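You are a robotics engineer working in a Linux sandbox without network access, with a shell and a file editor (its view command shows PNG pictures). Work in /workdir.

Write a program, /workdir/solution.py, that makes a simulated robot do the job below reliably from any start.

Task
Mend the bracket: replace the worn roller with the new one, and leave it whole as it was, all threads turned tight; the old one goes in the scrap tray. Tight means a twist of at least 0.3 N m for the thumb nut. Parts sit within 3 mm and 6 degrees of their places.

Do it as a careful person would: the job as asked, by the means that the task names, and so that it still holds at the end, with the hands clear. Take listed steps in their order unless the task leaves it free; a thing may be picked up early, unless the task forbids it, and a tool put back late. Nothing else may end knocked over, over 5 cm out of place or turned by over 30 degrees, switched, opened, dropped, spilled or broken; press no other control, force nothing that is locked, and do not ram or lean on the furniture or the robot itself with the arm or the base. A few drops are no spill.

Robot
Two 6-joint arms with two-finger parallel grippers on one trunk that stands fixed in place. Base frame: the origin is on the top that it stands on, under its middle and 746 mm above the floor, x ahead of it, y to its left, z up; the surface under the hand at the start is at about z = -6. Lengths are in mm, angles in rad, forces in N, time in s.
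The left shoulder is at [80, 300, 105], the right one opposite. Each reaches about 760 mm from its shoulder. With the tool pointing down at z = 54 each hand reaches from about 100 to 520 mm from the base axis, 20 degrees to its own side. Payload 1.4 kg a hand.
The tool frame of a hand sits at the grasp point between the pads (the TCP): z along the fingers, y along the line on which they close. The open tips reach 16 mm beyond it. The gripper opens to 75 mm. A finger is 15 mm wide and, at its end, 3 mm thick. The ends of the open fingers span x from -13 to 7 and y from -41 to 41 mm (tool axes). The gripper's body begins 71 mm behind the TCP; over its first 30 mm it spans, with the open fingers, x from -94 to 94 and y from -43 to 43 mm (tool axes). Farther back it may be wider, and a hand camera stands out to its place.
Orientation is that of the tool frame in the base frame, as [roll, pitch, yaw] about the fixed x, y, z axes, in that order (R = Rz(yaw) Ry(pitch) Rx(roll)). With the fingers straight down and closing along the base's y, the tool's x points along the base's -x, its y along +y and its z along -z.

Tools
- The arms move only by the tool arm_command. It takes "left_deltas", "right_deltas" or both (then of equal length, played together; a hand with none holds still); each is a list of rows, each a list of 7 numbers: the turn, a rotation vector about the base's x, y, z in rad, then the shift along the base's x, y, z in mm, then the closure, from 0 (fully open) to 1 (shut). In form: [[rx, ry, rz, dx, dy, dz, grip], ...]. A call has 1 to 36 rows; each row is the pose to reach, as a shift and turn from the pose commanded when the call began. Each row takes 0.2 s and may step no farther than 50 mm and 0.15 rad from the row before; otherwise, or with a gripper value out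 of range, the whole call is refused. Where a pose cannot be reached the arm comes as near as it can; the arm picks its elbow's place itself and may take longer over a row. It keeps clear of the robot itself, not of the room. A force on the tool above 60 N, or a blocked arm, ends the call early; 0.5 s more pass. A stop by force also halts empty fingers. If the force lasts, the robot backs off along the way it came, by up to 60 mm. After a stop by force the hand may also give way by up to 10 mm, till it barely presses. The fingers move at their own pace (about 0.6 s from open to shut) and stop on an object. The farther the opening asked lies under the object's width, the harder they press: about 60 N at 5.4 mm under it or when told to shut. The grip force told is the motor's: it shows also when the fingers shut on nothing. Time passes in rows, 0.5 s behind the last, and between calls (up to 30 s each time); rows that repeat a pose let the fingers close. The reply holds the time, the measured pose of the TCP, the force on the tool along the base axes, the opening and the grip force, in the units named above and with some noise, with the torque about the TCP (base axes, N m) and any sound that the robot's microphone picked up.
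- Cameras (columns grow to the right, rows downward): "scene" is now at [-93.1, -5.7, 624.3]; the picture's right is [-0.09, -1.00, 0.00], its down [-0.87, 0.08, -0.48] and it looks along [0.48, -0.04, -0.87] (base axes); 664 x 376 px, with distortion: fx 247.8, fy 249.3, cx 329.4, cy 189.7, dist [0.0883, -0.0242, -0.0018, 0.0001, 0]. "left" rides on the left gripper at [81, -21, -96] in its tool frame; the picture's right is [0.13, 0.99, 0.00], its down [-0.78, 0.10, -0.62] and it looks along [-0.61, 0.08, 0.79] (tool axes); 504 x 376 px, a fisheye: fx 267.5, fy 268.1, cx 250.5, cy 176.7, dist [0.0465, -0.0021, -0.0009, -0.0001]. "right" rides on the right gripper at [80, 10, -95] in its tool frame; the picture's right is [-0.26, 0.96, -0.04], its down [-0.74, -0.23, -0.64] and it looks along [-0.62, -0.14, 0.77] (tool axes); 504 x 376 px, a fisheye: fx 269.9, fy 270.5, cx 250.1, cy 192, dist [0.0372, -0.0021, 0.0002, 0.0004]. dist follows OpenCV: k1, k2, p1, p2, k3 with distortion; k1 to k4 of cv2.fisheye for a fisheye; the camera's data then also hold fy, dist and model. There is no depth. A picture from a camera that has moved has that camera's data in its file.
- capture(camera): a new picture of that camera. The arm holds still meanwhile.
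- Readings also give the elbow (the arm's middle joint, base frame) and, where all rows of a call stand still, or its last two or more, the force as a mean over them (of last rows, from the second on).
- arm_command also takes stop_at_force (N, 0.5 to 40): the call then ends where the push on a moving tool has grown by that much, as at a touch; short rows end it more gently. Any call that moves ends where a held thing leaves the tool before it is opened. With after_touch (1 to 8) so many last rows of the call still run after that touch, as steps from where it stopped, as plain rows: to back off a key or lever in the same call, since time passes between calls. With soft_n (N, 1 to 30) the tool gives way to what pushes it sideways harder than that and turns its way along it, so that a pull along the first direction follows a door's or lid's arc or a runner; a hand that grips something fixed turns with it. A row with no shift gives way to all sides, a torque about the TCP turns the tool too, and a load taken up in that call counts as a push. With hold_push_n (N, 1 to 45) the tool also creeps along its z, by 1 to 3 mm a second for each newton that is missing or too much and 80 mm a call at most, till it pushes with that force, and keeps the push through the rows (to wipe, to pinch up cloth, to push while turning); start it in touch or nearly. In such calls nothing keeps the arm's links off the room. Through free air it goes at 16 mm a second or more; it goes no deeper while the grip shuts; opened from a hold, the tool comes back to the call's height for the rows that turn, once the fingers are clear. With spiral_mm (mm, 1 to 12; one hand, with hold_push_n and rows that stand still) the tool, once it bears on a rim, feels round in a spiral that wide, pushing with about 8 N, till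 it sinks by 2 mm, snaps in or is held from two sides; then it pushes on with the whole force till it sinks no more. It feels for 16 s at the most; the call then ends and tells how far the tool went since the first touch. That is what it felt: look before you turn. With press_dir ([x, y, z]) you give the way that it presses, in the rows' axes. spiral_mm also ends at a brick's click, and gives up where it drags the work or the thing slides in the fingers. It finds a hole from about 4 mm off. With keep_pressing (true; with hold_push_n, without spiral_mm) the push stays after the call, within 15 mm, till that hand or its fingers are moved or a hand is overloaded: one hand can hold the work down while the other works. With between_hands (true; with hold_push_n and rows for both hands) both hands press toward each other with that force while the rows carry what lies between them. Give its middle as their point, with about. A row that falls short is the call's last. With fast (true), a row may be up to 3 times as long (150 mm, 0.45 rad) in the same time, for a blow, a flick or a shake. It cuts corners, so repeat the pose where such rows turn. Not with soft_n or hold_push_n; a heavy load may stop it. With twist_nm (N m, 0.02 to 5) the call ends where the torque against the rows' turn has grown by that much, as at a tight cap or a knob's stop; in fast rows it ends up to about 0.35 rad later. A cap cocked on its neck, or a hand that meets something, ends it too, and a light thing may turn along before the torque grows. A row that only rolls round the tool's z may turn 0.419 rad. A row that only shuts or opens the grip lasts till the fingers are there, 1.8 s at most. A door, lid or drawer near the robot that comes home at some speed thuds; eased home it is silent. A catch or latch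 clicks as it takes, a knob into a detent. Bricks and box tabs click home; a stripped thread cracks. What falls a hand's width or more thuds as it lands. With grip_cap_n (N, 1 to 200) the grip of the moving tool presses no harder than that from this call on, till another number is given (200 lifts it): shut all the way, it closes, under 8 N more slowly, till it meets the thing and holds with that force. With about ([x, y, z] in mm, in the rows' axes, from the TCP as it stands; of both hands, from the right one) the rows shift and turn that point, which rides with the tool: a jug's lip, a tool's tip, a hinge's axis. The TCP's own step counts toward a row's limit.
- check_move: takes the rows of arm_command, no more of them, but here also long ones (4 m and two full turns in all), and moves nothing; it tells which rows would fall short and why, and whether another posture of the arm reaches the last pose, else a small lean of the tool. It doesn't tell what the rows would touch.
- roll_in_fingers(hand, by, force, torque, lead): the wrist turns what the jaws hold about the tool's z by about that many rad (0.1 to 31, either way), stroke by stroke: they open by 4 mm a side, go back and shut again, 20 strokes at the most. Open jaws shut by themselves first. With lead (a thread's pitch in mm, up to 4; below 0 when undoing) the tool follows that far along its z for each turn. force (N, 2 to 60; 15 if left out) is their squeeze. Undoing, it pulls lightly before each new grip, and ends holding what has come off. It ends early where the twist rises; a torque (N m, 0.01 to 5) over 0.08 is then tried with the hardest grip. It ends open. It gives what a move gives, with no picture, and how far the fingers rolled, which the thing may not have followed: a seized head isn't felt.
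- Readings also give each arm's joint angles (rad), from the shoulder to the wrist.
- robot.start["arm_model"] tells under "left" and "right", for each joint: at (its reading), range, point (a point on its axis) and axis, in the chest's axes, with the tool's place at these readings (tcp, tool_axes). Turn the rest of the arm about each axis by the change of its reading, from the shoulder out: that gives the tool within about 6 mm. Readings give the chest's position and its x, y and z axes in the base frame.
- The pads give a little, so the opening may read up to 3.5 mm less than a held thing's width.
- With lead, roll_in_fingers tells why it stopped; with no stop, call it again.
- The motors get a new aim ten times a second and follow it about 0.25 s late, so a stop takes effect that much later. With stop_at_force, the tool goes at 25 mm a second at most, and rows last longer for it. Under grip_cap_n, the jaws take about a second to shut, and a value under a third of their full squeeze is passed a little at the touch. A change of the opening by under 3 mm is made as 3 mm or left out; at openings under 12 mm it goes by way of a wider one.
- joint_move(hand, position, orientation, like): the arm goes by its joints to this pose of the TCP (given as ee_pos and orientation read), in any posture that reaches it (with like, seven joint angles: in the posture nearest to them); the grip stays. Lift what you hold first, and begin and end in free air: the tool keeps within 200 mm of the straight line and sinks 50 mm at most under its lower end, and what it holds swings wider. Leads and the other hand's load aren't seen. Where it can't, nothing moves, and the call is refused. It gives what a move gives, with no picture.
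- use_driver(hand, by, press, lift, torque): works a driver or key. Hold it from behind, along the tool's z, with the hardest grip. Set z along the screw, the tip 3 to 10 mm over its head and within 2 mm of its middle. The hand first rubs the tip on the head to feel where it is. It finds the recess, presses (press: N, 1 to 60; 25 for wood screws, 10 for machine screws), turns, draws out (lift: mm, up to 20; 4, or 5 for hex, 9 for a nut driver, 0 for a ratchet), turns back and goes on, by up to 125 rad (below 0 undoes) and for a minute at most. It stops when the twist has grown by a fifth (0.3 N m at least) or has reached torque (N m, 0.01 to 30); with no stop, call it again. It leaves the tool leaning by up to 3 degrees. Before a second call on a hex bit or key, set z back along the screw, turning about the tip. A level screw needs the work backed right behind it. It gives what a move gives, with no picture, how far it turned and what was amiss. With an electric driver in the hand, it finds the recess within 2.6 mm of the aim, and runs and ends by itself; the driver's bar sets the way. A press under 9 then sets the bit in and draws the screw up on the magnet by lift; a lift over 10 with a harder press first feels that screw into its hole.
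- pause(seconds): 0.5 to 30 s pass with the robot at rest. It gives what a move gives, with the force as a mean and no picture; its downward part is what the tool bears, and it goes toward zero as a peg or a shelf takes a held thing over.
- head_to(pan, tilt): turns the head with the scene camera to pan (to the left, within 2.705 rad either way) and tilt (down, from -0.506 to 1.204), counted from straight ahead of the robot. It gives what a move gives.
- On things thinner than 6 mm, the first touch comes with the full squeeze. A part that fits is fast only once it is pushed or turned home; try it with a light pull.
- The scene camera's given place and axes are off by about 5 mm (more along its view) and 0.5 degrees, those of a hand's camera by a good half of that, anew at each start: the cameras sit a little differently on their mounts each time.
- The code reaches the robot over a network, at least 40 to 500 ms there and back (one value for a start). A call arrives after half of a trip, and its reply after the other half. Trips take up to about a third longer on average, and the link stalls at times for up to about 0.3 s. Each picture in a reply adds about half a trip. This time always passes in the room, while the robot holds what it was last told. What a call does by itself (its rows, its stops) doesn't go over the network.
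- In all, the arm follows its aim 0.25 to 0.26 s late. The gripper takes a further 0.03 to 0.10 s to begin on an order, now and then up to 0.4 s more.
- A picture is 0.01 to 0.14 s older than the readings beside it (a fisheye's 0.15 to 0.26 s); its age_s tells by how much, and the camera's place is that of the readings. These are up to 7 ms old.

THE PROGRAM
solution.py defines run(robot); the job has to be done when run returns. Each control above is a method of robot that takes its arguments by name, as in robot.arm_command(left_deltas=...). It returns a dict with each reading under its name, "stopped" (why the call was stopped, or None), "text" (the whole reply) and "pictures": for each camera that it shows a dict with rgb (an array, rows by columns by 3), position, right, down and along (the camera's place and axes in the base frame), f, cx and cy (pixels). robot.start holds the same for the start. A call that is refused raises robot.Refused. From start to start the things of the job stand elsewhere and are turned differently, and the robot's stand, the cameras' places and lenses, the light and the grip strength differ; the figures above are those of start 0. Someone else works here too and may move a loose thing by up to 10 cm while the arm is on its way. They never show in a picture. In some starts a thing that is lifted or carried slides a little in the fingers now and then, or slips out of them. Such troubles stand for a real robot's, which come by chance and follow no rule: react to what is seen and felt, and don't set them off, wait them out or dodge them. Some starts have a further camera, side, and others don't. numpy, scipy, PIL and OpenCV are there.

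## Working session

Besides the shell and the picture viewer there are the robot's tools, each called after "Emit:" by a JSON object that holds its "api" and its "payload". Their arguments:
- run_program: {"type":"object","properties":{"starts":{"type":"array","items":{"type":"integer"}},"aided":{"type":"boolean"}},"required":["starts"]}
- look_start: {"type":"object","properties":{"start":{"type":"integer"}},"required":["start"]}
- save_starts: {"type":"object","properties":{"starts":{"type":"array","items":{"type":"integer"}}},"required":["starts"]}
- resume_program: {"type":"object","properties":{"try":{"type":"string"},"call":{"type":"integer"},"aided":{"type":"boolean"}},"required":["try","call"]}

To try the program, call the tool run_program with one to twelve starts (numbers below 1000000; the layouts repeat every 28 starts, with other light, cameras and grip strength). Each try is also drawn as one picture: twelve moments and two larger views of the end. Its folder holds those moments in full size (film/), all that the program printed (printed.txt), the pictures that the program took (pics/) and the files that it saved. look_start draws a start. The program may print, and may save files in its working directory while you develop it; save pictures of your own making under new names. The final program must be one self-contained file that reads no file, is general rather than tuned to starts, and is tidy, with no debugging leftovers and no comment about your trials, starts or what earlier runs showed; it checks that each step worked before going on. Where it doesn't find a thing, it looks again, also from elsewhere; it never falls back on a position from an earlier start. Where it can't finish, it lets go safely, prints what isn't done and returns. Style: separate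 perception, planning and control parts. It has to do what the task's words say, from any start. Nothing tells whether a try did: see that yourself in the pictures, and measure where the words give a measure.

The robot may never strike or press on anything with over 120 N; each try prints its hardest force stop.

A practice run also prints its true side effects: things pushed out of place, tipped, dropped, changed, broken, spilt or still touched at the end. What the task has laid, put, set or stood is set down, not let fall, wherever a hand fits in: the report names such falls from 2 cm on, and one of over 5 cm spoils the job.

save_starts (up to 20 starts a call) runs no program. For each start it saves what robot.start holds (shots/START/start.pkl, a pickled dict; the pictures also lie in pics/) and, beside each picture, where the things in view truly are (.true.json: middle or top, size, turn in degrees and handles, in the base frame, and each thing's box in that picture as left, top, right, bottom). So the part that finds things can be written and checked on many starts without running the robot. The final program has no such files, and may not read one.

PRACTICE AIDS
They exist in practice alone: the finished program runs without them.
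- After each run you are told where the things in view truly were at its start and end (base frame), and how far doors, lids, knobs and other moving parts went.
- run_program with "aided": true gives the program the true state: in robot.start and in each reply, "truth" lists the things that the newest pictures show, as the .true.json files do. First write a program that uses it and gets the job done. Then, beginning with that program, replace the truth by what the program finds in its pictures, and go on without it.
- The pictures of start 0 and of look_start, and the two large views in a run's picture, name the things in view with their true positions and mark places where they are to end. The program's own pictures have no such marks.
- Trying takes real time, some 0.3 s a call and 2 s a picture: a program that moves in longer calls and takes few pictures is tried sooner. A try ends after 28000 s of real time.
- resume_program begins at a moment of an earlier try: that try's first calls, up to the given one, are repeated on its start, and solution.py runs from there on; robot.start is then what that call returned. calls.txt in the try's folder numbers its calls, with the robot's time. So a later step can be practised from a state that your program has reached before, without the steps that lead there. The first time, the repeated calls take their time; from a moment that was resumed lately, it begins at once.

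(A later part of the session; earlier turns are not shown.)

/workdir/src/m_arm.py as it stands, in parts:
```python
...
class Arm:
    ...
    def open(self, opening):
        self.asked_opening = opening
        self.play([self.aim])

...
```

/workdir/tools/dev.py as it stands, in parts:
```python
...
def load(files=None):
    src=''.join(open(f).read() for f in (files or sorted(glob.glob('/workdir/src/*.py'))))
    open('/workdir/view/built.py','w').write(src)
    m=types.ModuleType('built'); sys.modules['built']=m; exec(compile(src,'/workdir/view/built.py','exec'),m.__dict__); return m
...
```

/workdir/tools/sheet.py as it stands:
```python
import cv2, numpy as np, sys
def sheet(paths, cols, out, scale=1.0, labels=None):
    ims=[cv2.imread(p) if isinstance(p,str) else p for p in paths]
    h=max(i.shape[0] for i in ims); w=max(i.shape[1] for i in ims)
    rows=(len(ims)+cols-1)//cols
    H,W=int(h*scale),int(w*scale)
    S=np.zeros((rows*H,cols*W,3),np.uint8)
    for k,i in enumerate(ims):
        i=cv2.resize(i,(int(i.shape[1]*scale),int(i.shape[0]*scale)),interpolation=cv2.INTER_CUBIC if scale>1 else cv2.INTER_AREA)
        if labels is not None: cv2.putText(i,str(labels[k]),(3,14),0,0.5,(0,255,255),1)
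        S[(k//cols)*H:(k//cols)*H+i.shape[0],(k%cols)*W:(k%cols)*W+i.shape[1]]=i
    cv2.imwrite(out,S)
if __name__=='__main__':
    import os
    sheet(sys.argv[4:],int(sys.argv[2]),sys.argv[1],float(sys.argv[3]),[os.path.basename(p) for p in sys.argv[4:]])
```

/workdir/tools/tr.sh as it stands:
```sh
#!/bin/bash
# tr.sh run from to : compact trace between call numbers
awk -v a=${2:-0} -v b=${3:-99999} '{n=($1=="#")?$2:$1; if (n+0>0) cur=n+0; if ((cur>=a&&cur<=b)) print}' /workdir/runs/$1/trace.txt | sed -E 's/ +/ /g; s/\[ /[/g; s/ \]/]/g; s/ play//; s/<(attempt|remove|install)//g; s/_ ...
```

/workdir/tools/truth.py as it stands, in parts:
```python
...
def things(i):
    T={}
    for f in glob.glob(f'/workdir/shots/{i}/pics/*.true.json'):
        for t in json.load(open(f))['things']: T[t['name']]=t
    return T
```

View /workdir/runs/016_start46/film.png

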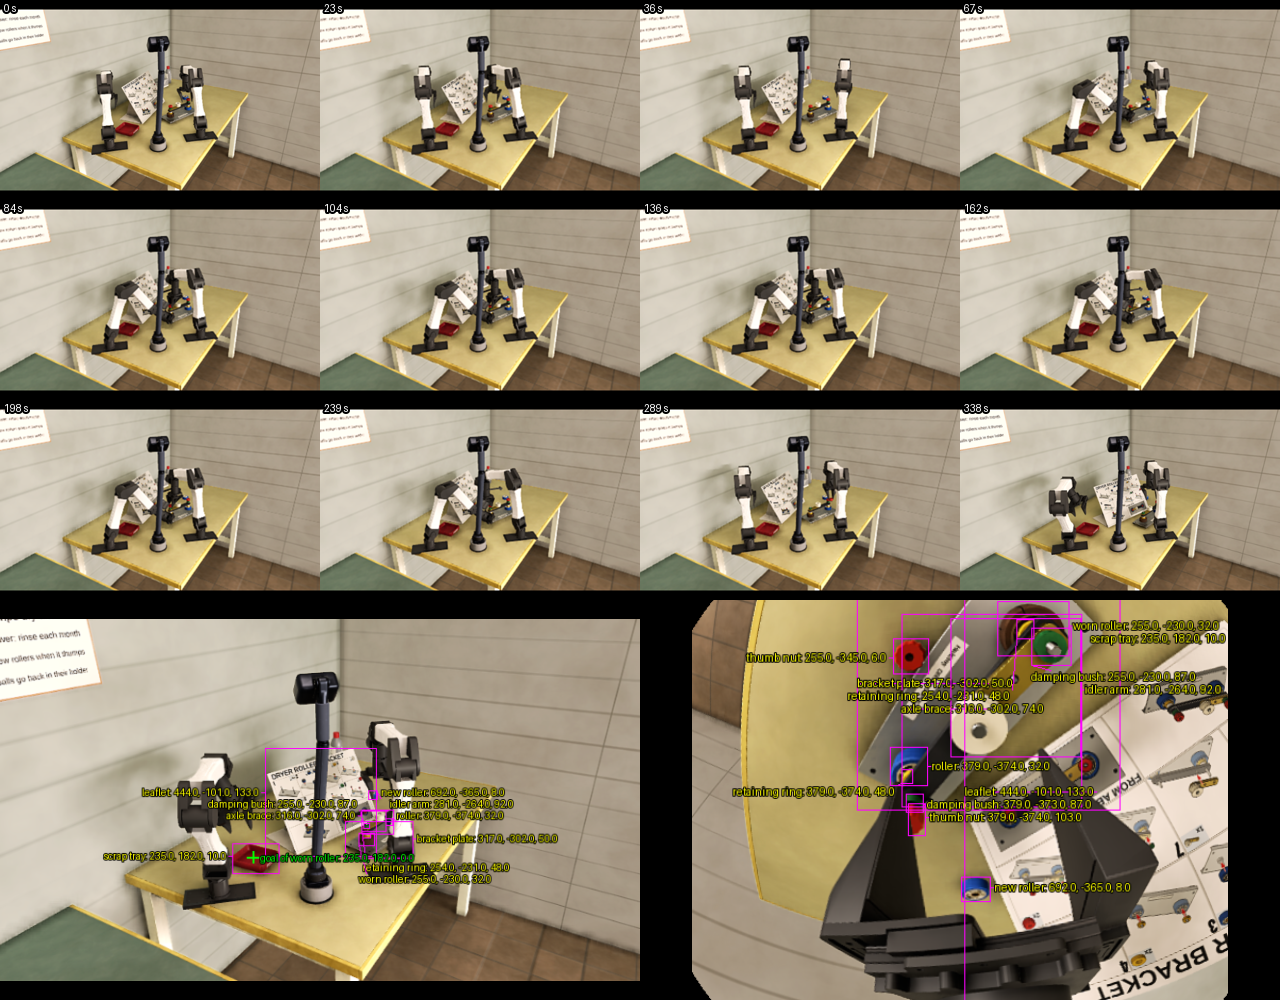

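```bash
cd /workdir && W=200 tools/tr.sh 016_start46 18 36; echo ...; W=240 tools/tr.sh 016_start46 100 135
```

```text
 19 [travel<look_around<get_bearings] r tips [70.5 -171.2 189.5] F [-0.1 -0.1 -0.1] Tz 0.02 o 74.9
 21 [travel<look_around<get_bearings] r tips [118.6 -337.2 189.9] F [-0.2 -1.2 0.9] Tz -0.04 o 74.9
 22 match [fit<spot] n=142 q=0.01 [0.6 -6.8 -0.2 0. 0. 0.]
 22 spot new roller False 
 22 match [fit<spot] n=142 q=0.25 [-18.4 0.6 -1.3 -0. 0. -0.]
 22 match [fit<spot] n=142 q=0.27 [14.5 12.1 1.3 -0. -0. 0.]
 22 spot new roller False 
 22 match [fit<spot] n=17 q=1.00 [-4.1 -25.9 0.6 0. -0. 0.]
 22 match [fit<spot] n=142 q=0.17 [-8.7 -22.9 -0.1 0. -0. -0.]
 22 match [fit<spot] n=104 q=0.10 [-4.9 2.4 0.1 -0. -0. 0.]
 22 match [fit<spot] n=142 q=0.19 [22.2 -19.8 2. -0. 0. 0.]
 22 spot new roller False 
 22 match [fit<spot] n=142 q=0.13 [-8.2 -24.2 -2.5 0. 0. -0.]
 22 match [fit<spot] n=142 q=0.10 [12. 1.9 0.8 0. 0. 0.]
 22 match [fit<spot] n=142 q=0.10 [6.1 -3.4 0.3 -0. 0. -0.]
 22 match [fit<spot] n=142 q=0.21 [-29.1 -17.6 -2. -0. 0. -0.]
 22 match [fit<spot] n=142 q=0.31 [12.8 -8.5 0.6 -0. 0. 0.]
 22 spot new roller False 
 22 match [fit<spot] n=48 q=0.72 [-7.7 -19.4 0.5 0. -0. 0.]
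 22 match [fit<spot] n=142 q=0.21 [-10.3 -14.3 -0.7 -0. -0. -0.]
 22 match [fit<spot] n=138 q=0.18 [-10.6 15.9 1. -0. 0. 0.]
 22 match [fit<spot] n=142 q=0.03 [1.3 -9.1 0.5 -0. -0. -0.]
 22 spot new roller False 
 22 match [fit<spot] n=126 q=0.65 [-20.6 4.1 1.6 0. -0. 0.]
 22 match [fit<spot] n=138 q=0.17 [5.4 4.8 -0.4 -0. 0. 0.]
 22 match [fit<spot] n=142 q=0.18 [20.8 -1.3 -1.2 -0. 0. -0.]
 22 match [fit<spot] n=142 q=0.25 [-13.7 -24.3 1.3 0. 0. -0.]
 22 spot new roller True [655.6 -363.9 1.6]
== step 0 take off the thumb nut call 22 t 39.9 size 0.9962 bracket [374.65 -236.89 -61.28]
 23 [travel<go_to_rest<make_way] r tips [12.4 -111.2 170.3] F [-0.7 -0.3 -0.5] Tz 0.0 o 74.9
 24 [travel<hover<touch_plate] l tips [-132.9 -39.7 155.3] F [-0.8 1.6 0.1] Tz 0.0 o 74.9
 25 match [bracket] n=549 q=0.88 [6.3 5.2 0.4 -1.7 -0.5 -0.1]
 26 [travel<hover<touch_plate] l tips [-133.5 -39. 154.3] F [-0.2 0.3 -1.2] Tz 0.03 o 74.9
 27 match [bracket] n=579 q=0.83 [0. 0.1 0.2 -0. -0. -0.]
 28 [move<touch_plate<plate_held] l tips [-132.3 -40. 154.8] F [-0.1 0. 0.2] Tz 0.0 o 13.8
 29 [move<touch_plate<plate_held] l tips [-131.5 -40.4 48.8] F [-0.4 0.3 1.6] Tz 0.02 o 13.8
 30 match [look_at_bracket<touch_plate] n=588 q=0.78 [-0.9 -2.2 1. 0. -0.1 -0.1]
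 31 [move<touch_plate<plate_held] l tips [-129.6 -40.2 33.5] F [0.5 0.5 0.4] Tz -0.01 o 13.8
 32 [settle<touch_plate<plate_held] l tips [-132.4 -39.3 30.2] F [0.5 0.1 0.2] Tz 0.01 o 13.8
 34 [move<touch_plate<plate_held] l tips [-131.1 -40.2 24.1] F [0.7 1. -0.1] Tz -0.02 o 13.8
 35 [bear_down<plate_held<__enter__] l tips [-136.4 -41.7 15.8] F [-2.4 1.3 18.2] Tz 0.04 o 12.8
 36 [travel<hover<reach_down_to] r tips [-93.5 -0.7 126.5] F [-0.3 -0.2 1.4] Tz -0.02 o 42.9
...
 100 [move<regrip_nut<unscrew] r tips [-95.2 1.2 112.1] F [0.7 -0.4 0.] Tz 0.02 o 41.0
 101 [shut<grip<regrip_nut] r tips [-94.7 -0. 112.6] F [-0.3 0.8 0.5] Tz 0.01 o 30.1
 102 [turn_nut<unscrew] r tips [-96.2 -0. 114.] F [-0.3 -0.3 -3.8] Tz -0.06 o 30.1 part [-95.9 -0.1 102.5]
 103 [move<unscrew] r tips [-95.8 1. 113.3] F [-0.7 1.7 3.4] Tz -0.04 o 30.1 part [-95.5 0.9 101.9]
 104 [open<let_go<release] r tips [-95.8 1.4 113.3] F [0.6 0.9 0.] Tz 0.01 o 41.0
 105 [turn_nut<regrip_nut<unscrew] r tips [-95.6 -0.1 112.6] F [0.2 0.3 -0.5] Tz 0.01 o 41.0
 106 match [bracket] n=399 q=0.90 [-0.2 0.2 -0. -0. -0. 0.]
 107 [move<regrip_nut<unscrew] r tips [-95.4 -0.4 112.6] F [0.4 0.8 0.4] Tz -0.03 o 41.0
 108 [shut<grip<regrip_nut] r tips [-95.1 0. 112.3] F [-0.8 -0.1 -0.3] Tz 0.0 o 30.1
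 109 [turn_nut<unscrew] r tips [-95.5 -0.8 113.7] F [-2. -2. -6.2] Tz -0.06 o 30.1 part [-95.6 -0.9 103.2]
 110 [move<unscrew] r tips [-95.4 0.3 113.5] F [2.7 2.5 2.1] Tz -0.07 o 30.1 part [-95.5 0.3 103.]
 111 [open<let_go<release] r tips [-95.2 -0.3 113.2] F [0.7 0.9 0.2] Tz 0.01 o 41.0
 112 [turn_nut<regrip_nut<unscrew] r tips [-94.7 0.6 113.1] F [0.7 -0.5 0.3] Tz 0.01 o 41.0
 113 match [bracket] n=398 q=0.91 [0.1 -0.1 0.2 0. -0. -0.]
 114 [move<regrip_nut<unscrew] r tips [-94.7 0.6 113.1] F [0. -0.1 -0.8] Tz 0.0 o 41.0
 115 [shut<grip<regrip_nut] r tips [-95. 0.1 113.2] F [0.8 0.1 0.6] Tz 0.01 o 29.8
 116 [turn_nut<unscrew] r tips [-95.8 -0.7 114.6] F [-2.3 -1.2 -5.7] Tz -0.04 o 29.8 part [-95.8 -0.8 103.7]
 117 [move<unscrew] r tips [-95.5 0.5 114.3] F [2.1 2.2 2.2] Tz -0.05 o 29.8 part [-95.5 0.5 103.4]
 118 [open<let_go<release] r tips [-95.3 -0.5 114.3] F [0.1 0.6 0.4] Tz -0.02 o 41.0
 119 [turn_nut<regrip_nut<unscrew] r tips [-95.3 1.1 114.1] F [0.2 0.4 -0.3] Tz 0.0 o 41.0
 120 match [bracket] n=404 q=0.93 [0.3 -0.2 0.2 0. -0. 0.]
 121 [move<regrip_nut<unscrew] r tips [-95.6 1.5 114.2] F [1.3 -0.2 0.1] Tz -0.01 o 41.0
 122 [settle<regrip_nut<unscrew] r tips [-95.5 -0.5 112.8] F [1.3 0.1 0.3] Tz 0.01 o 41.0
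 123 [shut<grip<regrip_nut] r tips [-94.4 0.4 113.2] F [1.1 -0.3 0.9] Tz -0.04 o 29.4
 124 [turn_nut<unscrew] r tips [-95.9 -0.3 118.4] F [0.1 0.1 -1.4] Tz 0.0 o 29.4 part [-95.4 -0.2 107.6]
 125 [move<draw_off<unscrew] r tips [-95.3 -1.2 132.1] F [-1.3 -1. -1.2] Tz 0.0 o 29.4 part [-94.8 -1.2 121.2]
 126 [travel<go_to_rest<plate_held] r tips [10.5 -110.4 170.1] F [-0.5 -0.8 0.1] Tz -0.01 o 29.4 part [10.2 -110.9 159.3]
 127 [ease_off<plate_held<__exit__] l tips [-131. -37.7 24.5] F [0.5 0.4 -0.7] Tz 0.02 o 13.8
 128 [move<travel<go_to_rest] l tips [-134.8 -39.6 124.3] F [-0.6 0. -0.4] Tz -0.03 o 13.8
 129 [travel<go_to_rest<plate_held] l tips [-518.8 173.8 168.7] F [-0.6 -0.3 0.3] Tz -0.01 o 74.9
 131 [travel<lay_aside] r tips [17.9 -111.7 142.2] F [0.2 0.2 -0.3] Tz -0.01 o 29.4 part [17.6 -112.2 131.4]
 133 [move<set_down<lay_aside] r tips [18.3 -111.8 31.3] F [0.3 0.6 0.7] Tz 0.02 o 29.4 part [18. -112.3 20.5]
 134 match [gauge<set_down] n=43 q=0.95 [-0.8 0. 0.6 -0. 0.6 -0.]
 134 gauge True r tips [18.5 -111.2 30.4] F [0.3 0.6 0.7] Tz 0.02 o 29.4 part [18. -112.1 19.9]
 135 [move<set_down<lay_aside] r tips [18.4 -111. 19.5] F [-0.1 0.8 0.2] Tz 0.04 o 29.4 part [17.9 -111.8 8.9]
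```

```bash
cd /workdir && W=330 tools/tr.sh 016_start46 139 147; cat runs/016_start46/printed.txt | tail -5; ls runs/016_start46; echo; W=330 tools/tr.sh 016_start41 23 52
```

```text
 139 [move<set_down<lay_aside] r tips [17.7 -110.7 52.9] F [-0.6 0.1 -0.7] Tz -0.02 o 41.6
 140 match [fit<spot] n=62 q=0.97 [-1. -0.6 -0.2 -0. 0. -0.]
 140 spot thumb nut True [289.6 -306.1 -1.4]
== step 1 take off the thumb nut call 140 t 301.3 size 0.9965 bracket [377.55 -237.28 -61.58]
 141 [move<travel<go_to_rest] r tips [18.5 -111.4 129.7] F [-1. -0.7 -0.7] Tz 0.0 o 41.6
 142 [travel<go_to_rest<make_way] r tips [12.5 -111.9 171.5] F [-0.7 0.7 -0.3] Tz 0.0 o 74.6
 # 143 arm_command ['the right forearm leant on something, up to 9 N']
 143 [travel<hover<touch_plate] l tips [-155.8 33.5 180.6] F [6.5 10.8 3.9] Tz 1.76 o 75.2
 144 match [bracket] n=654 q=0.13 [-1.7 8.5 -5.2 0.7 0.4 -0.2]
 144 match [bracket] n=641 q=0.09 [2.1 0.8 0.3 -0.1 -0. 1.2]
 144 match [bracket] n=555 q=0.73 [20.7 -111.8 0.7 -0.8 -0. 10.1]
 # 145 arm_command ['left hand out of reach, approached as far as the arm can: row 7 (row 7: the arm would meet the other arm; short by 19.0 mm and 0.035 rad)']
While trying to take off the thumb nut: the left arm was cut short: out of reach
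 # 146 arm_command ['left hand out of reach, approached as far as the arm can: row 2 (row 2: the arm would meet the other arm; short by 5.0 mm and 0.07 rad)']
While trying to take off the thumb nut: the left arm was cut short: out of reach
 # 147 arm_command ['left hand out of reach, approached as far as the arm can: row 2 (row 2: the arm would meet the other arm; short by 6.0 mm and 0.087 rad)']
While trying to take off the thumb nut: the left arm was cut short: out of reach
While trying to take off the thumb nut: the left arm was cut short: out of reach
While trying to take off the thumb nut: the left arm was cut short: out of reach
Not done: take off the thumb nut; take off the bush; take off the bush; take off the idler arm; take off the axle brace; take off the spacer; take off the retaining ring; put the worn roller in the sc
['== step 4 take the hands clear call 148 t 331.9 size 0.9968 ']
real 718 cpu 31
calls.txt
film
film.png
log.pkl
pics
printed.txt
solution.py
state-1.pkl
state0.pkl
state1.pkl
state2.pkl
state3.pkl
state4.pkl
trace.txt
views.pkl

 23 [travel<go_to_rest<make_way] r tips [104.1 -4.3 174.] F [0.7 0.4 -0.3] Tz -0.01 o 75.1
 24 [travel<hover<touch_plate] l tips [41.4 -48.8 156.5] F [-3.9 7.1 -0.4] Tz -0.05 o 74.7
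 25 match [bracket] n=519 q=0.77 [0.7 9.5 0.6 1.4 3.3 -1.4]
 26 [travel<hover<touch_plate] l tips [31.9 -49.8 158.9] F [-1.5 5.8 1.9] Tz 0.04 o 74.7
 27 match [bracket] n=514 q=0.78 [2.5 -0.1 0.3 -0. -0.1 -0.3]
 28 [travel<hover<touch_plate] l tips [30.5 -49.6 158.7] F [-1.7 5.5 1.3] Tz 0.02 o 74.7
 29 match [bracket] n=515 q=0.77 [1.4 0.1 -0. 0. -0. -0.1]
 30 [travel<hover<touch_plate] l tips [29.8 -49.9 158.8] F [-1.8 6.3 0.5] Tz 0.02 o 74.7
 31 match [bracket] n=516 q=0.76 [0.8 -0.1 -0. 0. -0. -0.1]
 32 [move<touch_plate<plate_held] l tips [27.1 -34.6 171.8] F [2.1 2.1 4.8] Tz -0.12 o 13.7
 33 [move<touch_plate<plate_held] l tips [31.5 3.8 152.9] F [-0.5 10.2 12.5] Tz -0.48 o 14.1
 34 match [look_at_bracket<touch_plate] n=346 q=0.81 [1.2 -5. -4.6 -0.6 -0.1 0.2]
 35 [move<touch_plate<plate_held] l tips [31.8 11.2 154.8] F [0.4 10.4 13.2] Tz -0.55 o 14.1
 36 [settle<touch_plate<plate_held] l tips [34.4 9.3 143.2] F [-1.3 14.4 12.8] Tz -0.62 o 14.4
 37 [settle<touch_plate<plate_held] l tips [34.2 9.3 143.3] F [-0.2 11.5 13.6] Tz -0.54 o 14.4
 38 [settle<touch_plate<plate_held] l tips [34.2 9.3 143.3] F [-0.6 11.7 13.2] Tz -0.54 o 14.4
 39 [settle<touch_plate<plate_held] l tips [34.2 9.3 143.3] F [-0.9 11.6 12.3] Tz -0.51 o 14.4
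 40 [settle<touch_plate<plate_held] l tips [34.2 9.3 143.3] F [0. 11.9 13.6] Tz -0.55 o 14.4
 42 [move<touch_plate<plate_held] l tips [35.8 13.7 142.2] F [-1.3 12.6 14.6] Tz -0.69 o 14.4
 # 43 arm_command ['stopped in row 9 (left hand): the arm was blocked (hand on the other arm); the commanded pose is now the measured one']
While trying to take off the thumb nut: the left arm was cut short: stopped in row 9 (left hand): the arm was blocked (hand on the other arm); the commanded pose is now the measured one
 44 [move<travel<hover] l tips [41.9 -35. 87.8] F [0.4 1.2 0.3] Tz -0.01 o 13.7
 45 [travel<hover<touch_plate] l tips [42.8 -71.4 88.7] F [-2. 5.4 -2.1] Tz -0.08 o 74.7
 46 match [bracket] n=650 q=0.75 [-2.8 3.3 2. 0.2 -0. 0.1]
 47 [travel<hover<touch_plate] l tips [43.1 -74.4 88.4] F [-2.8 6.3 -2.1] Tz -0.11 o 74.7
 48 match [bracket] n=652 q=0.75 [-2.6 1.2 1.1 0.1 -0. 0.2]
 49 [travel<hover<touch_plate] l tips [44.4 -74.9 88.1] F [-3.2 4.7 -3.] Tz -0.12 o 74.7
 50 match [bracket] n=649 q=0.76 [-1.5 0.6 0.7 0.1 -0. 0.1]
 51 [travel<hover<touch_plate] l tips [45.1 -75.2 87.9] F [-3.1 5. -2.6] Tz -0.11 o 74.7
 52 match [bracket] n=649 q=0.77 [-0.7 0.4 0.5 0.1 -0. 0.1]
```

```bash
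cd /workdir && cat tools/truth.py | head -30; cat tools/dev.py; python - <<'E'
import json,glob
print(json.load(open(glob.glob('/workdir/shots/46/pics/*scene.true.json')[0]))[-3:] if glob.glob('/workdir/shots/46/pics/*scene.true.json') else glob.glob('/workdir/shots/46/*/*'))
E
```

```text
import json,glob,numpy as np
def things(i):
    T={}
    for f in glob.glob(f'/workdir/shots/{i}/pics/*.true.json'):
        for t in json.load(open(f))['things']: T[t['name']]=t
    return T
import sys,glob,types,pickle,numpy as np,cv2
sys.path.insert(0,'/workdir/tools')
from sheet import sheet
np.set_printoptions(precision=2,suppress=True,linewidth=200)
def load(files=None):
    src=''.join(open(f).read() for f in (files or sorted(glob.glob('/workdir/src/*.py'))))
    open('/workdir/view/built.py','w').write(src)
    m=types.ModuleType('built'); sys.modules['built']=m; exec(compile(src,'/workdir/view/built.py','exec'),m.__dict__); return m
def draw(photo,pts=None,z=2,rot=True,col=(0,255,0),im=None):
    if im is None: im=cv2.resize(photo.rgb.clip(0,255).astype(np.uint8)[:,:,::-1],None,fx=z,fy=z,interpolation=cv2.INTER_CUBIC)
    if pts is not None and len(pts):
        for u in photo.pixels(pts): cv2.circle(im,tuple(np.round(((u+0.5)*z-0.5)*8).astype(int)),7,col,-1,cv2.LINE_AA,3)
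    return cv2.rotate(im,cv2.ROTATE_180) if rot else im
class FakeRobot:
    class Refused(Exception): pass
    def check_move(s,**k): return {'text':'every row is in reach'}
def state(m,run,k):
    R=FakeRobot()
    class U(pickle.Unpickler):
        def persistent_load(s,key): return R if key=='robot' else m.__dict__[key]
    n,start,d=U(open(f'/workdir/runs/{run}/state{k}.pkl','rb')).load()
    R.start=start
    j=m.Job.__new__(m.Job); j.__dict__.update(d); return j
def log(run):
    start,L=pickle.load(open(f'/workdir/runs/{run}/log.pkl','rb')); return start,{e[4]:e for e in L}
def pic(L,n):
    p=dict(list(L[n][2]['pictures'].values())[0]); p['rgb']=cv2.imdecode(p['rgb'],1); return p
def at_pic(m,j,L,n):
    "sets the arm to where it was at capture n and gives the photo"
    side=L[n][1]['camera']; arm=[a for a in j.arms if a.side==side][0]
    for k in range(n,min(L)-1,-1):
        if 'left_opening' in L[k][2]:
            for a in j.arms: a._read(L[k][2])
            break
    p=pic(L,n); arm.angles=arm.chain.inverse(m.stated_pose(p)@m.inv(arm.stated_mount),arm.angles)
    return j.scene.photo(arm,p)Traceback (most recent call last):
  File "<stdin>", line 2, in <module>
KeyError: slice(-3, None, None)
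```

```bash
cd /workdir && python - <<'E'
import sys; sys.path.insert(0,'tools')
from truth import *
print(things(46)['leaflet'])
for i in list(range(32))+[37,46,51,56,58,65,74,79,84,86,107,135]:
    T=things(i); s=f"{i:3d}({i%28:2d}) br {T['bracket plate']['middle'][:2]} "
    for k,t in T.items():
        if 'middle' in t and (k=='leaflet' or k not in ('bracket plate','new roller','roller','nylon spacer','axle brace','idler arm','damping bush','retaining ring','thumb nut','worn roller','scrap tray')):
            s+=f"| {k[:12]} {np.array(t['middle']).astype(int)} {np.array(t['size']).astype(int) if k!='leaflet' or i<2 else ''} {t.get('turn_deg',t.get('turn'))} "
    print(s)
E
```

```text
{'name': 'leaflet', 'centre': [541.0, 32.0, 133.0], 'size': [434.0, 199.0, 274.0], 'yaw': -33.0, 'tilt': 0, 'foot_top_z': [-4.0, 270.0], 'box': [-26, -36, 214, 474]}Traceback (most recent call last):
  File "<stdin>", line 5, in <module>
KeyError: 'middle'
```

```bash
cd /workdir && python - <<'E'
import sys; sys.path.insert(0,'tools')
from truth import *
for i in sorted(list(range(32))+[37,46,51,56,58,65,74,79,84,86,107,135],key=lambda i:i%28):
    T=things(i); b=T['bracket plate']; s=f"{i:3d}({i%28:2d}) br {np.array(b['centre'][:2]).astype(int)} {b['yaw']:.0f} "
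    for k,t in T.items():
        if 'centre' in t and (k=='leaflet' or k not in ('bracket plate','new roller','roller','nylon spacer','axle brace','idler arm','damping bush','retaining ring','thumb nut','worn roller','scrap tray')):
            s+=f"| {k[:7]} {np.array(t['centre'][:2]).astype(int)} {np.array(t['size']).astype(int) if k!='leaflet' or i<2 else ''} {t['yaw']:.0f} "
    print(s)
E
```

```text
  0( 0) br [ 299 -125] -73 | leaflet [ 590 -337] [423 194 267] -95 
 28( 0) br [ 299 -125] -73 | leaflet [ 590 -337]  -95 
 56( 0) br [ 299 -125] -73 | leaflet [ 590 -337]  -95 
 84( 0) br [ 299 -125] -73 | leaflet [ 590 -337]  -95 
  1( 1) br [ 321 -100] -62 | leaflet [ 692 -180] [448 205 283] -86 
 29( 1) br [ 321 -100] -62 | leaflet [ 692 -180]  -86 
  2( 2) br [ 199 -149] -71 | leaflet [572  -8]  -81 
 30( 2) br [ 199 -149] -71 | leaflet [572  -8]  -81 
 58( 2) br [ 199 -149] -71 | leaflet [572  -8]  -81 
 86( 2) br [ 199 -149] -71 | leaflet [572  -8]  -81 
  3( 3) br [ 349 -181] -37 | leaflet [ 663 -222]  -75 
 31( 3) br [ 349 -181] -37 | leaflet [ 663 -222]  -75 
  4( 4) br [ 274 -145] -50 | leaflet [634 -85]  -90 
  5( 5) br [ 421 -146] -46 
  6( 6) br [249 -76] -46 | leaflet [ 649 -234]  -81 | drum be [ 715 -553] [119  65  90] -128 
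  7( 7) br [ 361 -207] -103 | leaflet [ 642 -199]  -93 
  8( 8) br [ 389 -139] -93 | leaflet [642 -49]  -99 | drum be [ 677 -576] [115  60  83] -122 
  9( 9) br [383 -80] -80 | leaflet [709 -84]  -75 
 37( 9) br [383 -80] -80 | leaflet [709 -84]  -75 
 65( 9) br [383 -80] -80 | leaflet [709 -84]  -75 
 10(10) br [ 427 -210] -76 
 11(11) br [381 -95] -69 | leaflet [688 -18]  -79 
 12(12) br [ 330 -195] -71 | leaflet [ 635 -314]  -104 
 13(13) br [ 365 -240] -142 | leaflet [ 642 -228]  -105 | drum be [ 569 -694] [117  56  81] -75 
 14(14) br [ 419 -121] -51 
 15(15) br [249 -73] -145 | leaflet [ 596 -214]  -83 | drum be [ 728 -522] [128  61  86] -48 
 16(16) br [ 333 -116] -162 
 17(17) br [254 -55] -28 | leaflet [594 -79]  -94 
 18(18) br [ 391 -235] -61 | leaflet [541  32]  -33 
 46(18) br [ 391 -235] -61 | leaflet [541  32]  -33 
 74(18) br [ 391 -235] -61 | leaflet [541  32]  -33 
 19(19) br [ 320 -123] -80 | leaflet [ 662 -284]  -84 
 20(20) br [ 416 -154] -109 | leaflet [ 679 -181]  -90 
 21(21) br [ 375 -153] -121 | leaflet [641 -82]  -101 | drum be [ 538 -596] [129  59  79] -142 
 22(22) br [ 339 -129] -44 | leaflet [571  16]  -59 
 23(23) br [415  70] -110 | leaflet [ 749 -103]  -82 
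 51(23) br [415  70] -110 
 79(23) br [415  70] -110 
107(23) br [415  70] -110 
135(23) br [415  70] -110 | leaflet [ 749 -103]  -82 
 24(24) br [ 359 -154] -78 | leaflet [ 638 -336]  -108 
 25(25) br [ 276 -200] -79 | leaflet [ 666 -280]  -98 
 26(26) br [ 378 -214] -73 | leaflet [ 597 -112]  -90 
 27(27) br [414 -67] -58 | leaflet [ 713 -107]  -74 
```

```bash
cd /workdir && python - <<'E'
import sys; sys.path.insert(0,'tools')
import cv2,numpy as np
ims=[cv2.imread(f'shots/{i}/pics/000_scene.png') for i in (18,14,22,13,2,7)]
cv2.imwrite('view/a.png',np.vstack([np.hstack(ims[k:k+2]) for k in (0,2,4)]))
E
```

```text
(no output)
```

View /workdir/view/a.png

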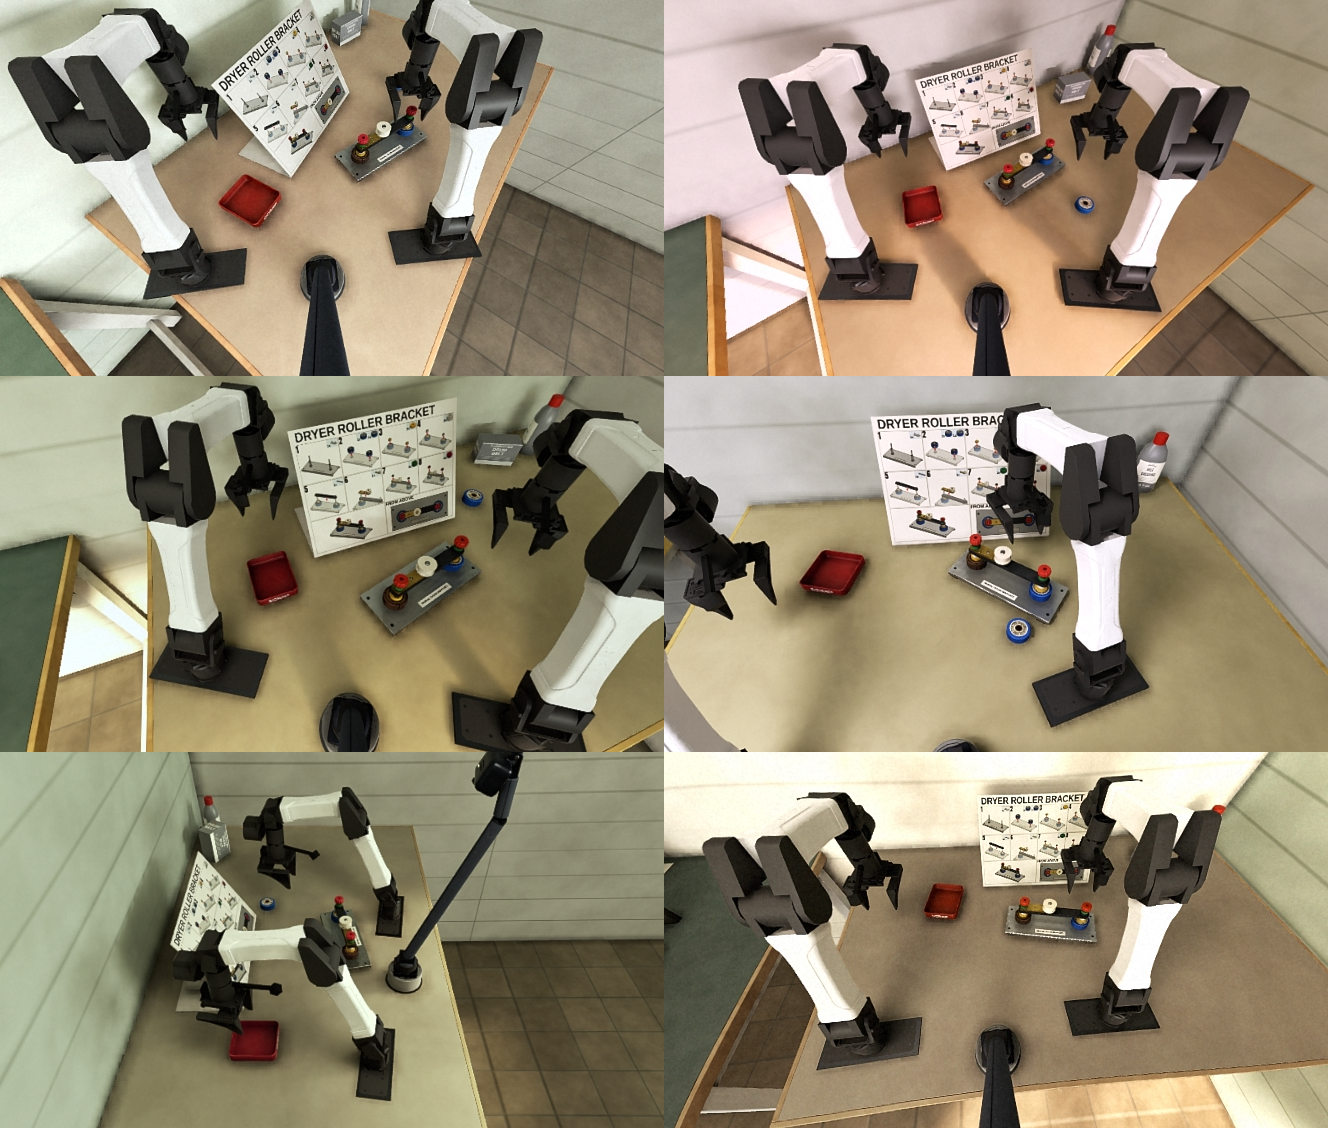

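```bash
cd /workdir && grep -n "== step" runs/016_start48/trace.txt | cut -c1-120 | sed -n 15,18p; W=200 tools/tr.sh 016_start48 735 790 | grep -v "spot"
```

```text
712:== step 13 fit the idler arm call 670 t 1202.3 size 0.9351 bracket [ 417.36 -151.24 -106.87]
751:== step 14 fit the bush call 702 t 1246.7 size 0.9349 bracket [ 418.29 -151.04 -106.73]
786:== step 15 fit the bush call 730 t 1287.8 size 0.9348 bracket [ 417.07 -151.18 -106.79]
916:== step 16 lay down what is held call 836 t 1486.5 size 0.9342 bracket [ 418.6  -154.12 -106.7 ]
 735 [move<pick_up<fetch] r tips [220.6 -115.5 19.] F [-0.5 0.7 0.6] Tz 0.01 o 74.4
 737 [move<pick_up<fetch] r tips [220.4 -115.6 18.1] F [0. -0.3 0.8] Tz 0.01 o 38.4
 738 [move<pick_up<fetch] r tips [220.2 -115.3 6.9] F [-1.3 -0.2 0.] Tz -0.04 o 38.4
 739 [settle<pick_up<fetch] r tips [220.4 -116.2 4.4] F [1.9 -0.1 0.8] Tz 0.05 o 38.4
 740 [settle<pick_up<fetch] r tips [223.1 -116.8 4.] F [0.6 1. 0.6] Tz -0.03 o 38.4
 741 [settle<pick_up<fetch] r tips [221.8 -116.9 4.3] F [0.1 -0.2 0.1] Tz 0.01 o 38.4
 742 [shut<grip<pick_up] r tips [221.9 -116.5 4.6] F [-0.8 -0.7 0.2] Tz -0.03 o 18.2
 743 [move<pick_up<fetch] r tips [222.2 -117.1 23.6] F [0.3 0.2 0.5] Tz -0.01 o 17.9 part [222.2 -116.9 17.8]
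 744 [travel<hover<line_up] r tips [-96.1 0.5 127.2] F [0.2 0.9 0.2] Tz 0.01 o 17.8 part [-96.2 0.6 121.4]
 745 match [bracket] n=332 q=0.92 [0.3 0.7 0.8 -0. 0.2 0.3]
 745 match [gauge<line_up] n=20 q=1.00 [2.3 -0.2 -1.2 0. -1.2 0.]
 745 gauge True r tips [-96.9 -0.1 126.] F [0.2 0.9 0.2] Tz 0.01 o 17.8 part [-97.7 0.7 120.2]
 746 [move<line_up<put_on_post] r tips [-95.7 -0.5 119.] F [0.6 0.8 1.1] Tz -0.02 o 17.8 part [-96.5 0.3 113.2]
 747 match [bracket] n=331 q=0.91 [0.3 0.7 0.8 -0. 0.2 -0.1]
 747 match [gauge<line_up] n=20 q=1.00 [1.5 -0.1 -1.2 0. -1.4 0.]
 747 gauge True r tips [-96.7 -1.6 117.8] F [0.6 0.8 1.1] Tz -0.02 o 17.8 part [-97.6 -0.7 111.9]
 748 [move<line_up<put_on_post] r tips [-95.8 -0.9 116.] F [2. 1.1 1.2] Tz -0.01 o 17.8 part [-96.7 -0.1 110.2]
 749 [settle<line_up<put_on_post] r tips [-95. -0.8 116.1] F [1.3 1.5 0.2] Tz -0.02 o 17.9 part [-95.9 0.1 110.2]
 750 [settle<line_up<put_on_post] r tips [-94.9 -0.7 116.8] F [0.6 1.4 0.6] Tz -0.02 o 17.9 part [-95.8 0.1 110.9]
 751 [settle<line_up<put_on_post] r tips [-93.8 -1.4 117.5] F [1.3 0. 0.1] Tz 0.01 o 17.9 part [-94.7 -0.6 111.7]
 752 [settle<line_up<put_on_post] r tips [-93.7 -1.5 117.9] F [-0.9 -0.5 -1.5] Tz -0.01 o 17.8 part [-94.6 -0.7 112.]
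 753 [settle<line_up<put_on_post] r tips [-93.7 -1.6 118.1] F [-0.8 0.8 -1.3] Tz -0.04 o 17.8 part [-94.6 -0.8 112.2]
 754 [move<lower_to<slide_down] r tips [-94.4 -1.3 113.7] F [1.4 1.1 2.] Tz 0.0 o 17.8 part [-95.3 -0.5 107.8]
 755 [wiggle<slide_down<put_on_post] r tips [-93.5 0.7 114.8] F [0.1 0.1 0.6] Tz 0.01 o 17.8 part [-94.4 1.6 108.9]
 756 [wiggle<slide_down<put_on_post] r tips [-93.5 0.2 114.8] F [-0.7 -0.9 -0.9] Tz -0.01 o 17.8 part [-94.4 1.1 108.9]
 757 [wiggle<slide_down<put_on_post] r tips [-93.4 0.5 114.] F [0.3 0.5 0.] Tz 0.0 o 17.8 part [-94.3 1.4 108.2]
 758 [wiggle<slide_down<put_on_post] r tips [-93. 1.1 114.5] F [1.6 0.4 1.1] Tz 0.01 o 17.8 part [-93.9 2. 108.6]
 759 [move<draw_off<slide_down] r tips [-92.5 0.2 133.9] F [-2.4 -1.3 -0.4] Tz 0.0 o 17.8 part [-93.4 1.1 128.]
While trying to fit the bush: the bush caught on its post
 760 [travel<hover<line_up] r tips [-95.2 -0.3 129.3] F [1.6 1.5 -0.1] Tz -0.01 o 17.8 part [-96.1 0.6 123.4]
 761 match [bracket] n=335 q=0.91 [-1. -1.1 0.8 -0. 0.2 0.]
 761 match [gauge<line_up] n=20 q=1.00 [0.4 -0. 0.1 0. -3.2 0.]
 761 gauge True r tips [-94.3 0.8 128.] F [1.6 1.5 -0.1] Tz -0.01 o 17.8 part [-95.5 2. 122.3]
 762 [move<line_up<put_on_post] r tips [-95.1 -1.6 126.9] F [2.6 1.1 1.3] Tz 0.04 o 17.8 part [-96.1 -0.6 121.]
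 763 match [bracket] n=370 q=0.91 [-0.9 -0.7 0.5 -0.1 0.1 -0.1]
 763 match [gauge<line_up] n=20 q=0.90 [1.1 0. -0.9 0.1 -1.4 0.]
 763 gauge True r tips [-94.4 -1.4 125.8] F [2.6 1.1 1.3] Tz 0.04 o 17.8 part [-96.4 0.6 118.8]
 764 [move<line_up<put_on_post] r tips [-94.8 -2.7 123.7] F [-3.7 -2.8 -2.3] Tz 0.0 o 17.8 part [-96.7 -0.8 116.7]
 765 [settle<line_up<put_on_post] r tips [-93.3 -2.6 119.5] F [-2.6 -2.4 -1.9] Tz 0.02 o 17.8 part [-95.1 -0.8 112.5]
 766 [settle<line_up<put_on_post] r tips [-92.9 -1.6 119.8] F [-0.5 -0.3 0.6] Tz 0.01 o 17.8 part [-94.6 0.3 112.8]
 767 [settle<line_up<put_on_post] r tips [-92.9 -1.6 119.9] F [-1.1 -0.9 -1.] Tz 0.01 o 17.8 part [-94.6 0.3 112.9]
 768 [settle<line_up<put_on_post] r tips [-94.1 -1.2 119.1] F [-0.8 -0.4 -0.4] Tz -0.04 o 17.8 part [-95.9 0.7 112.1]
 769 [settle<line_up<put_on_post] r tips [-92.7 -0.8 116.1] F [1.7 0.6 0.5] Tz -0.01 o 17.8 part [-94.5 1. 109.1]
 770 [move<lower_to<slide_down] r tips [-93. -1.6 112.7] F [0.3 0.7 2.7] Tz -0.02 o 17.8 part [-94.8 0.3 105.7]
 771 [move<lower_to<slide_down] r tips [-92.8 -1.5 112.5] F [1.2 0.4 5.9] Tz 0.0 o 17.8 part [-94.7 0.4 105.6]
 772 [move<lower_to<slide_down] r tips [-93.8 -2.3 111.7] F [-2.9 -1.9 5.2] Tz 0.0 o 17.8 part [-95.7 -0.3 104.8]
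 773 [wiggle<slide_down<put_on_post] r tips [-93.7 -2. 112.1] F [1.7 1. 8.6] Tz -0.02 o 17.8 part [-95.6 0.1 105.2]
 774 [wiggle<slide_down<put_on_post] r tips [-93.7 -1.8 111.7] F [-1.1 -0.6 6.] Tz 0.0 o 17.8 part [-95.7 0.2 104.8]
 775 [wiggle<slide_down<put_on_post] r tips [-93.5 -1.3 112.2] F [0.9 0.9 9.2] Tz 0.0 o 17.8 part [-95.5 0.7 105.3]
 776 [wiggle<slide_down<put_on_post] r tips [-93.4 -1.1 111.9] F [-0.5 0.3 8.4] Tz 0.01 o 17.8 part [-95.3 0.9 105.]
 777 [move<draw_off<slide_down] r tips [-92.5 -1.1 122.3] F [-2.1 -0.4 -1.2] Tz -0.03 o 17.8 part [-94.3 0.7 115.3]
While trying to fit the bush: the bush caught on its post
 778 [travel<hover<line_up] r tips [-92.9 -0.9 129.8] F [2.2 1.7 1.7] Tz -0.01 o 17.8 part [-95.1 0.8 122.9]
 779 match [bracket] n=339 q=0.98 [-0.7 -0.8 0.2 -0.2 0.1 -0.1]
 779 match [gauge<line_up] n=20 q=0.95 [0.7 -0.1 -0.4 0.1 -2.1 0.]
 779 gauge True r tips [-92.5 -0.7 128.6] F [2.2 1.7 1.7] Tz -0.01 o 17.8 part [-95.5 1.8 120.7]
 780 [move<line_up<put_on_post] r tips [-93.1 -2.3 124.] F [-1.1 -0.1 0.5] Tz 0.05 o 17.8 part [-96. 0. 116.1]
 781 match [bracket] n=347 q=0.96 [-0.2 -1.1 0.3 -0.2 0.1 -0.1]
 781 match [gauge<line_up] n=20 q=1.00 [0.4 -0.1 -0.1 0.1 -1.7 0.]
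 781 gauge True r tips [-92.9 -2. 123.7] F [-1.1 -0.1 0.5] Tz 0.05 o 17.8 part [-96.4 0.8 115.3]
 782 [move<line_up<put_on_post] r tips [-92.9 -2.7 117.] F [2.4 1.5 1.] Tz 0.01 o 17.8 part [-96.5 0.2 108.7]
 783 [settle<line_up<put_on_post] r tips [-93.1 -2.2 121.4] F [-1.2 -1.7 -0.1] Tz 0.0 o 17.8 part [-96.8 0.8 113.1]
 784 [settle<line_up<put_on_post] r tips [-91.3 -1.3 120.1] F [2.7 2.5 2.7] Tz -0.01 o 17.8 part [-95. 1.7 111.8]
 785 [settle<line_up<put_on_post] r tips [-92.4 -3.4 118.8] F [0.2 -0.1 -0.7] Tz 0.04 o 17.8 part [-96. -0.4 110.5]
 786 [settle<line_up<put_on_post] r tips [-91.4 -3. 119.5] F [-3.4 -2.3 -2.3] Tz 0.01 o 17.8 part [-95. 0. 111.2]
 787 [settle<line_up<put_on_post] r tips [-91.6 -2.3 123.8] F [-0.6 0.1 -0.2] Tz -0.04 o 17.8 part [-95.3 0.7 115.6]
 788 [move<lower_to<slide_down] r tips [-92.6 -2.2 118.] F [1.7 2. 1.9] Tz -0.02 o 17.8 part [-96.1 0.6 109.6]
 789 [wiggle<slide_down<put_on_post] r tips [-92.9 -2.4 115.9] F [-4.2 -2.3 -2.4] Tz -0.05 o 17.8 part [-96.3 0.4 107.5]
 790 [wiggle<slide_down<put_on_post] r tips [-91.6 -1.4 114.9] F [-0.3 0.1 -0.6] Tz -0.02 o 17.8 part [-95. 1.3 106.4]
```

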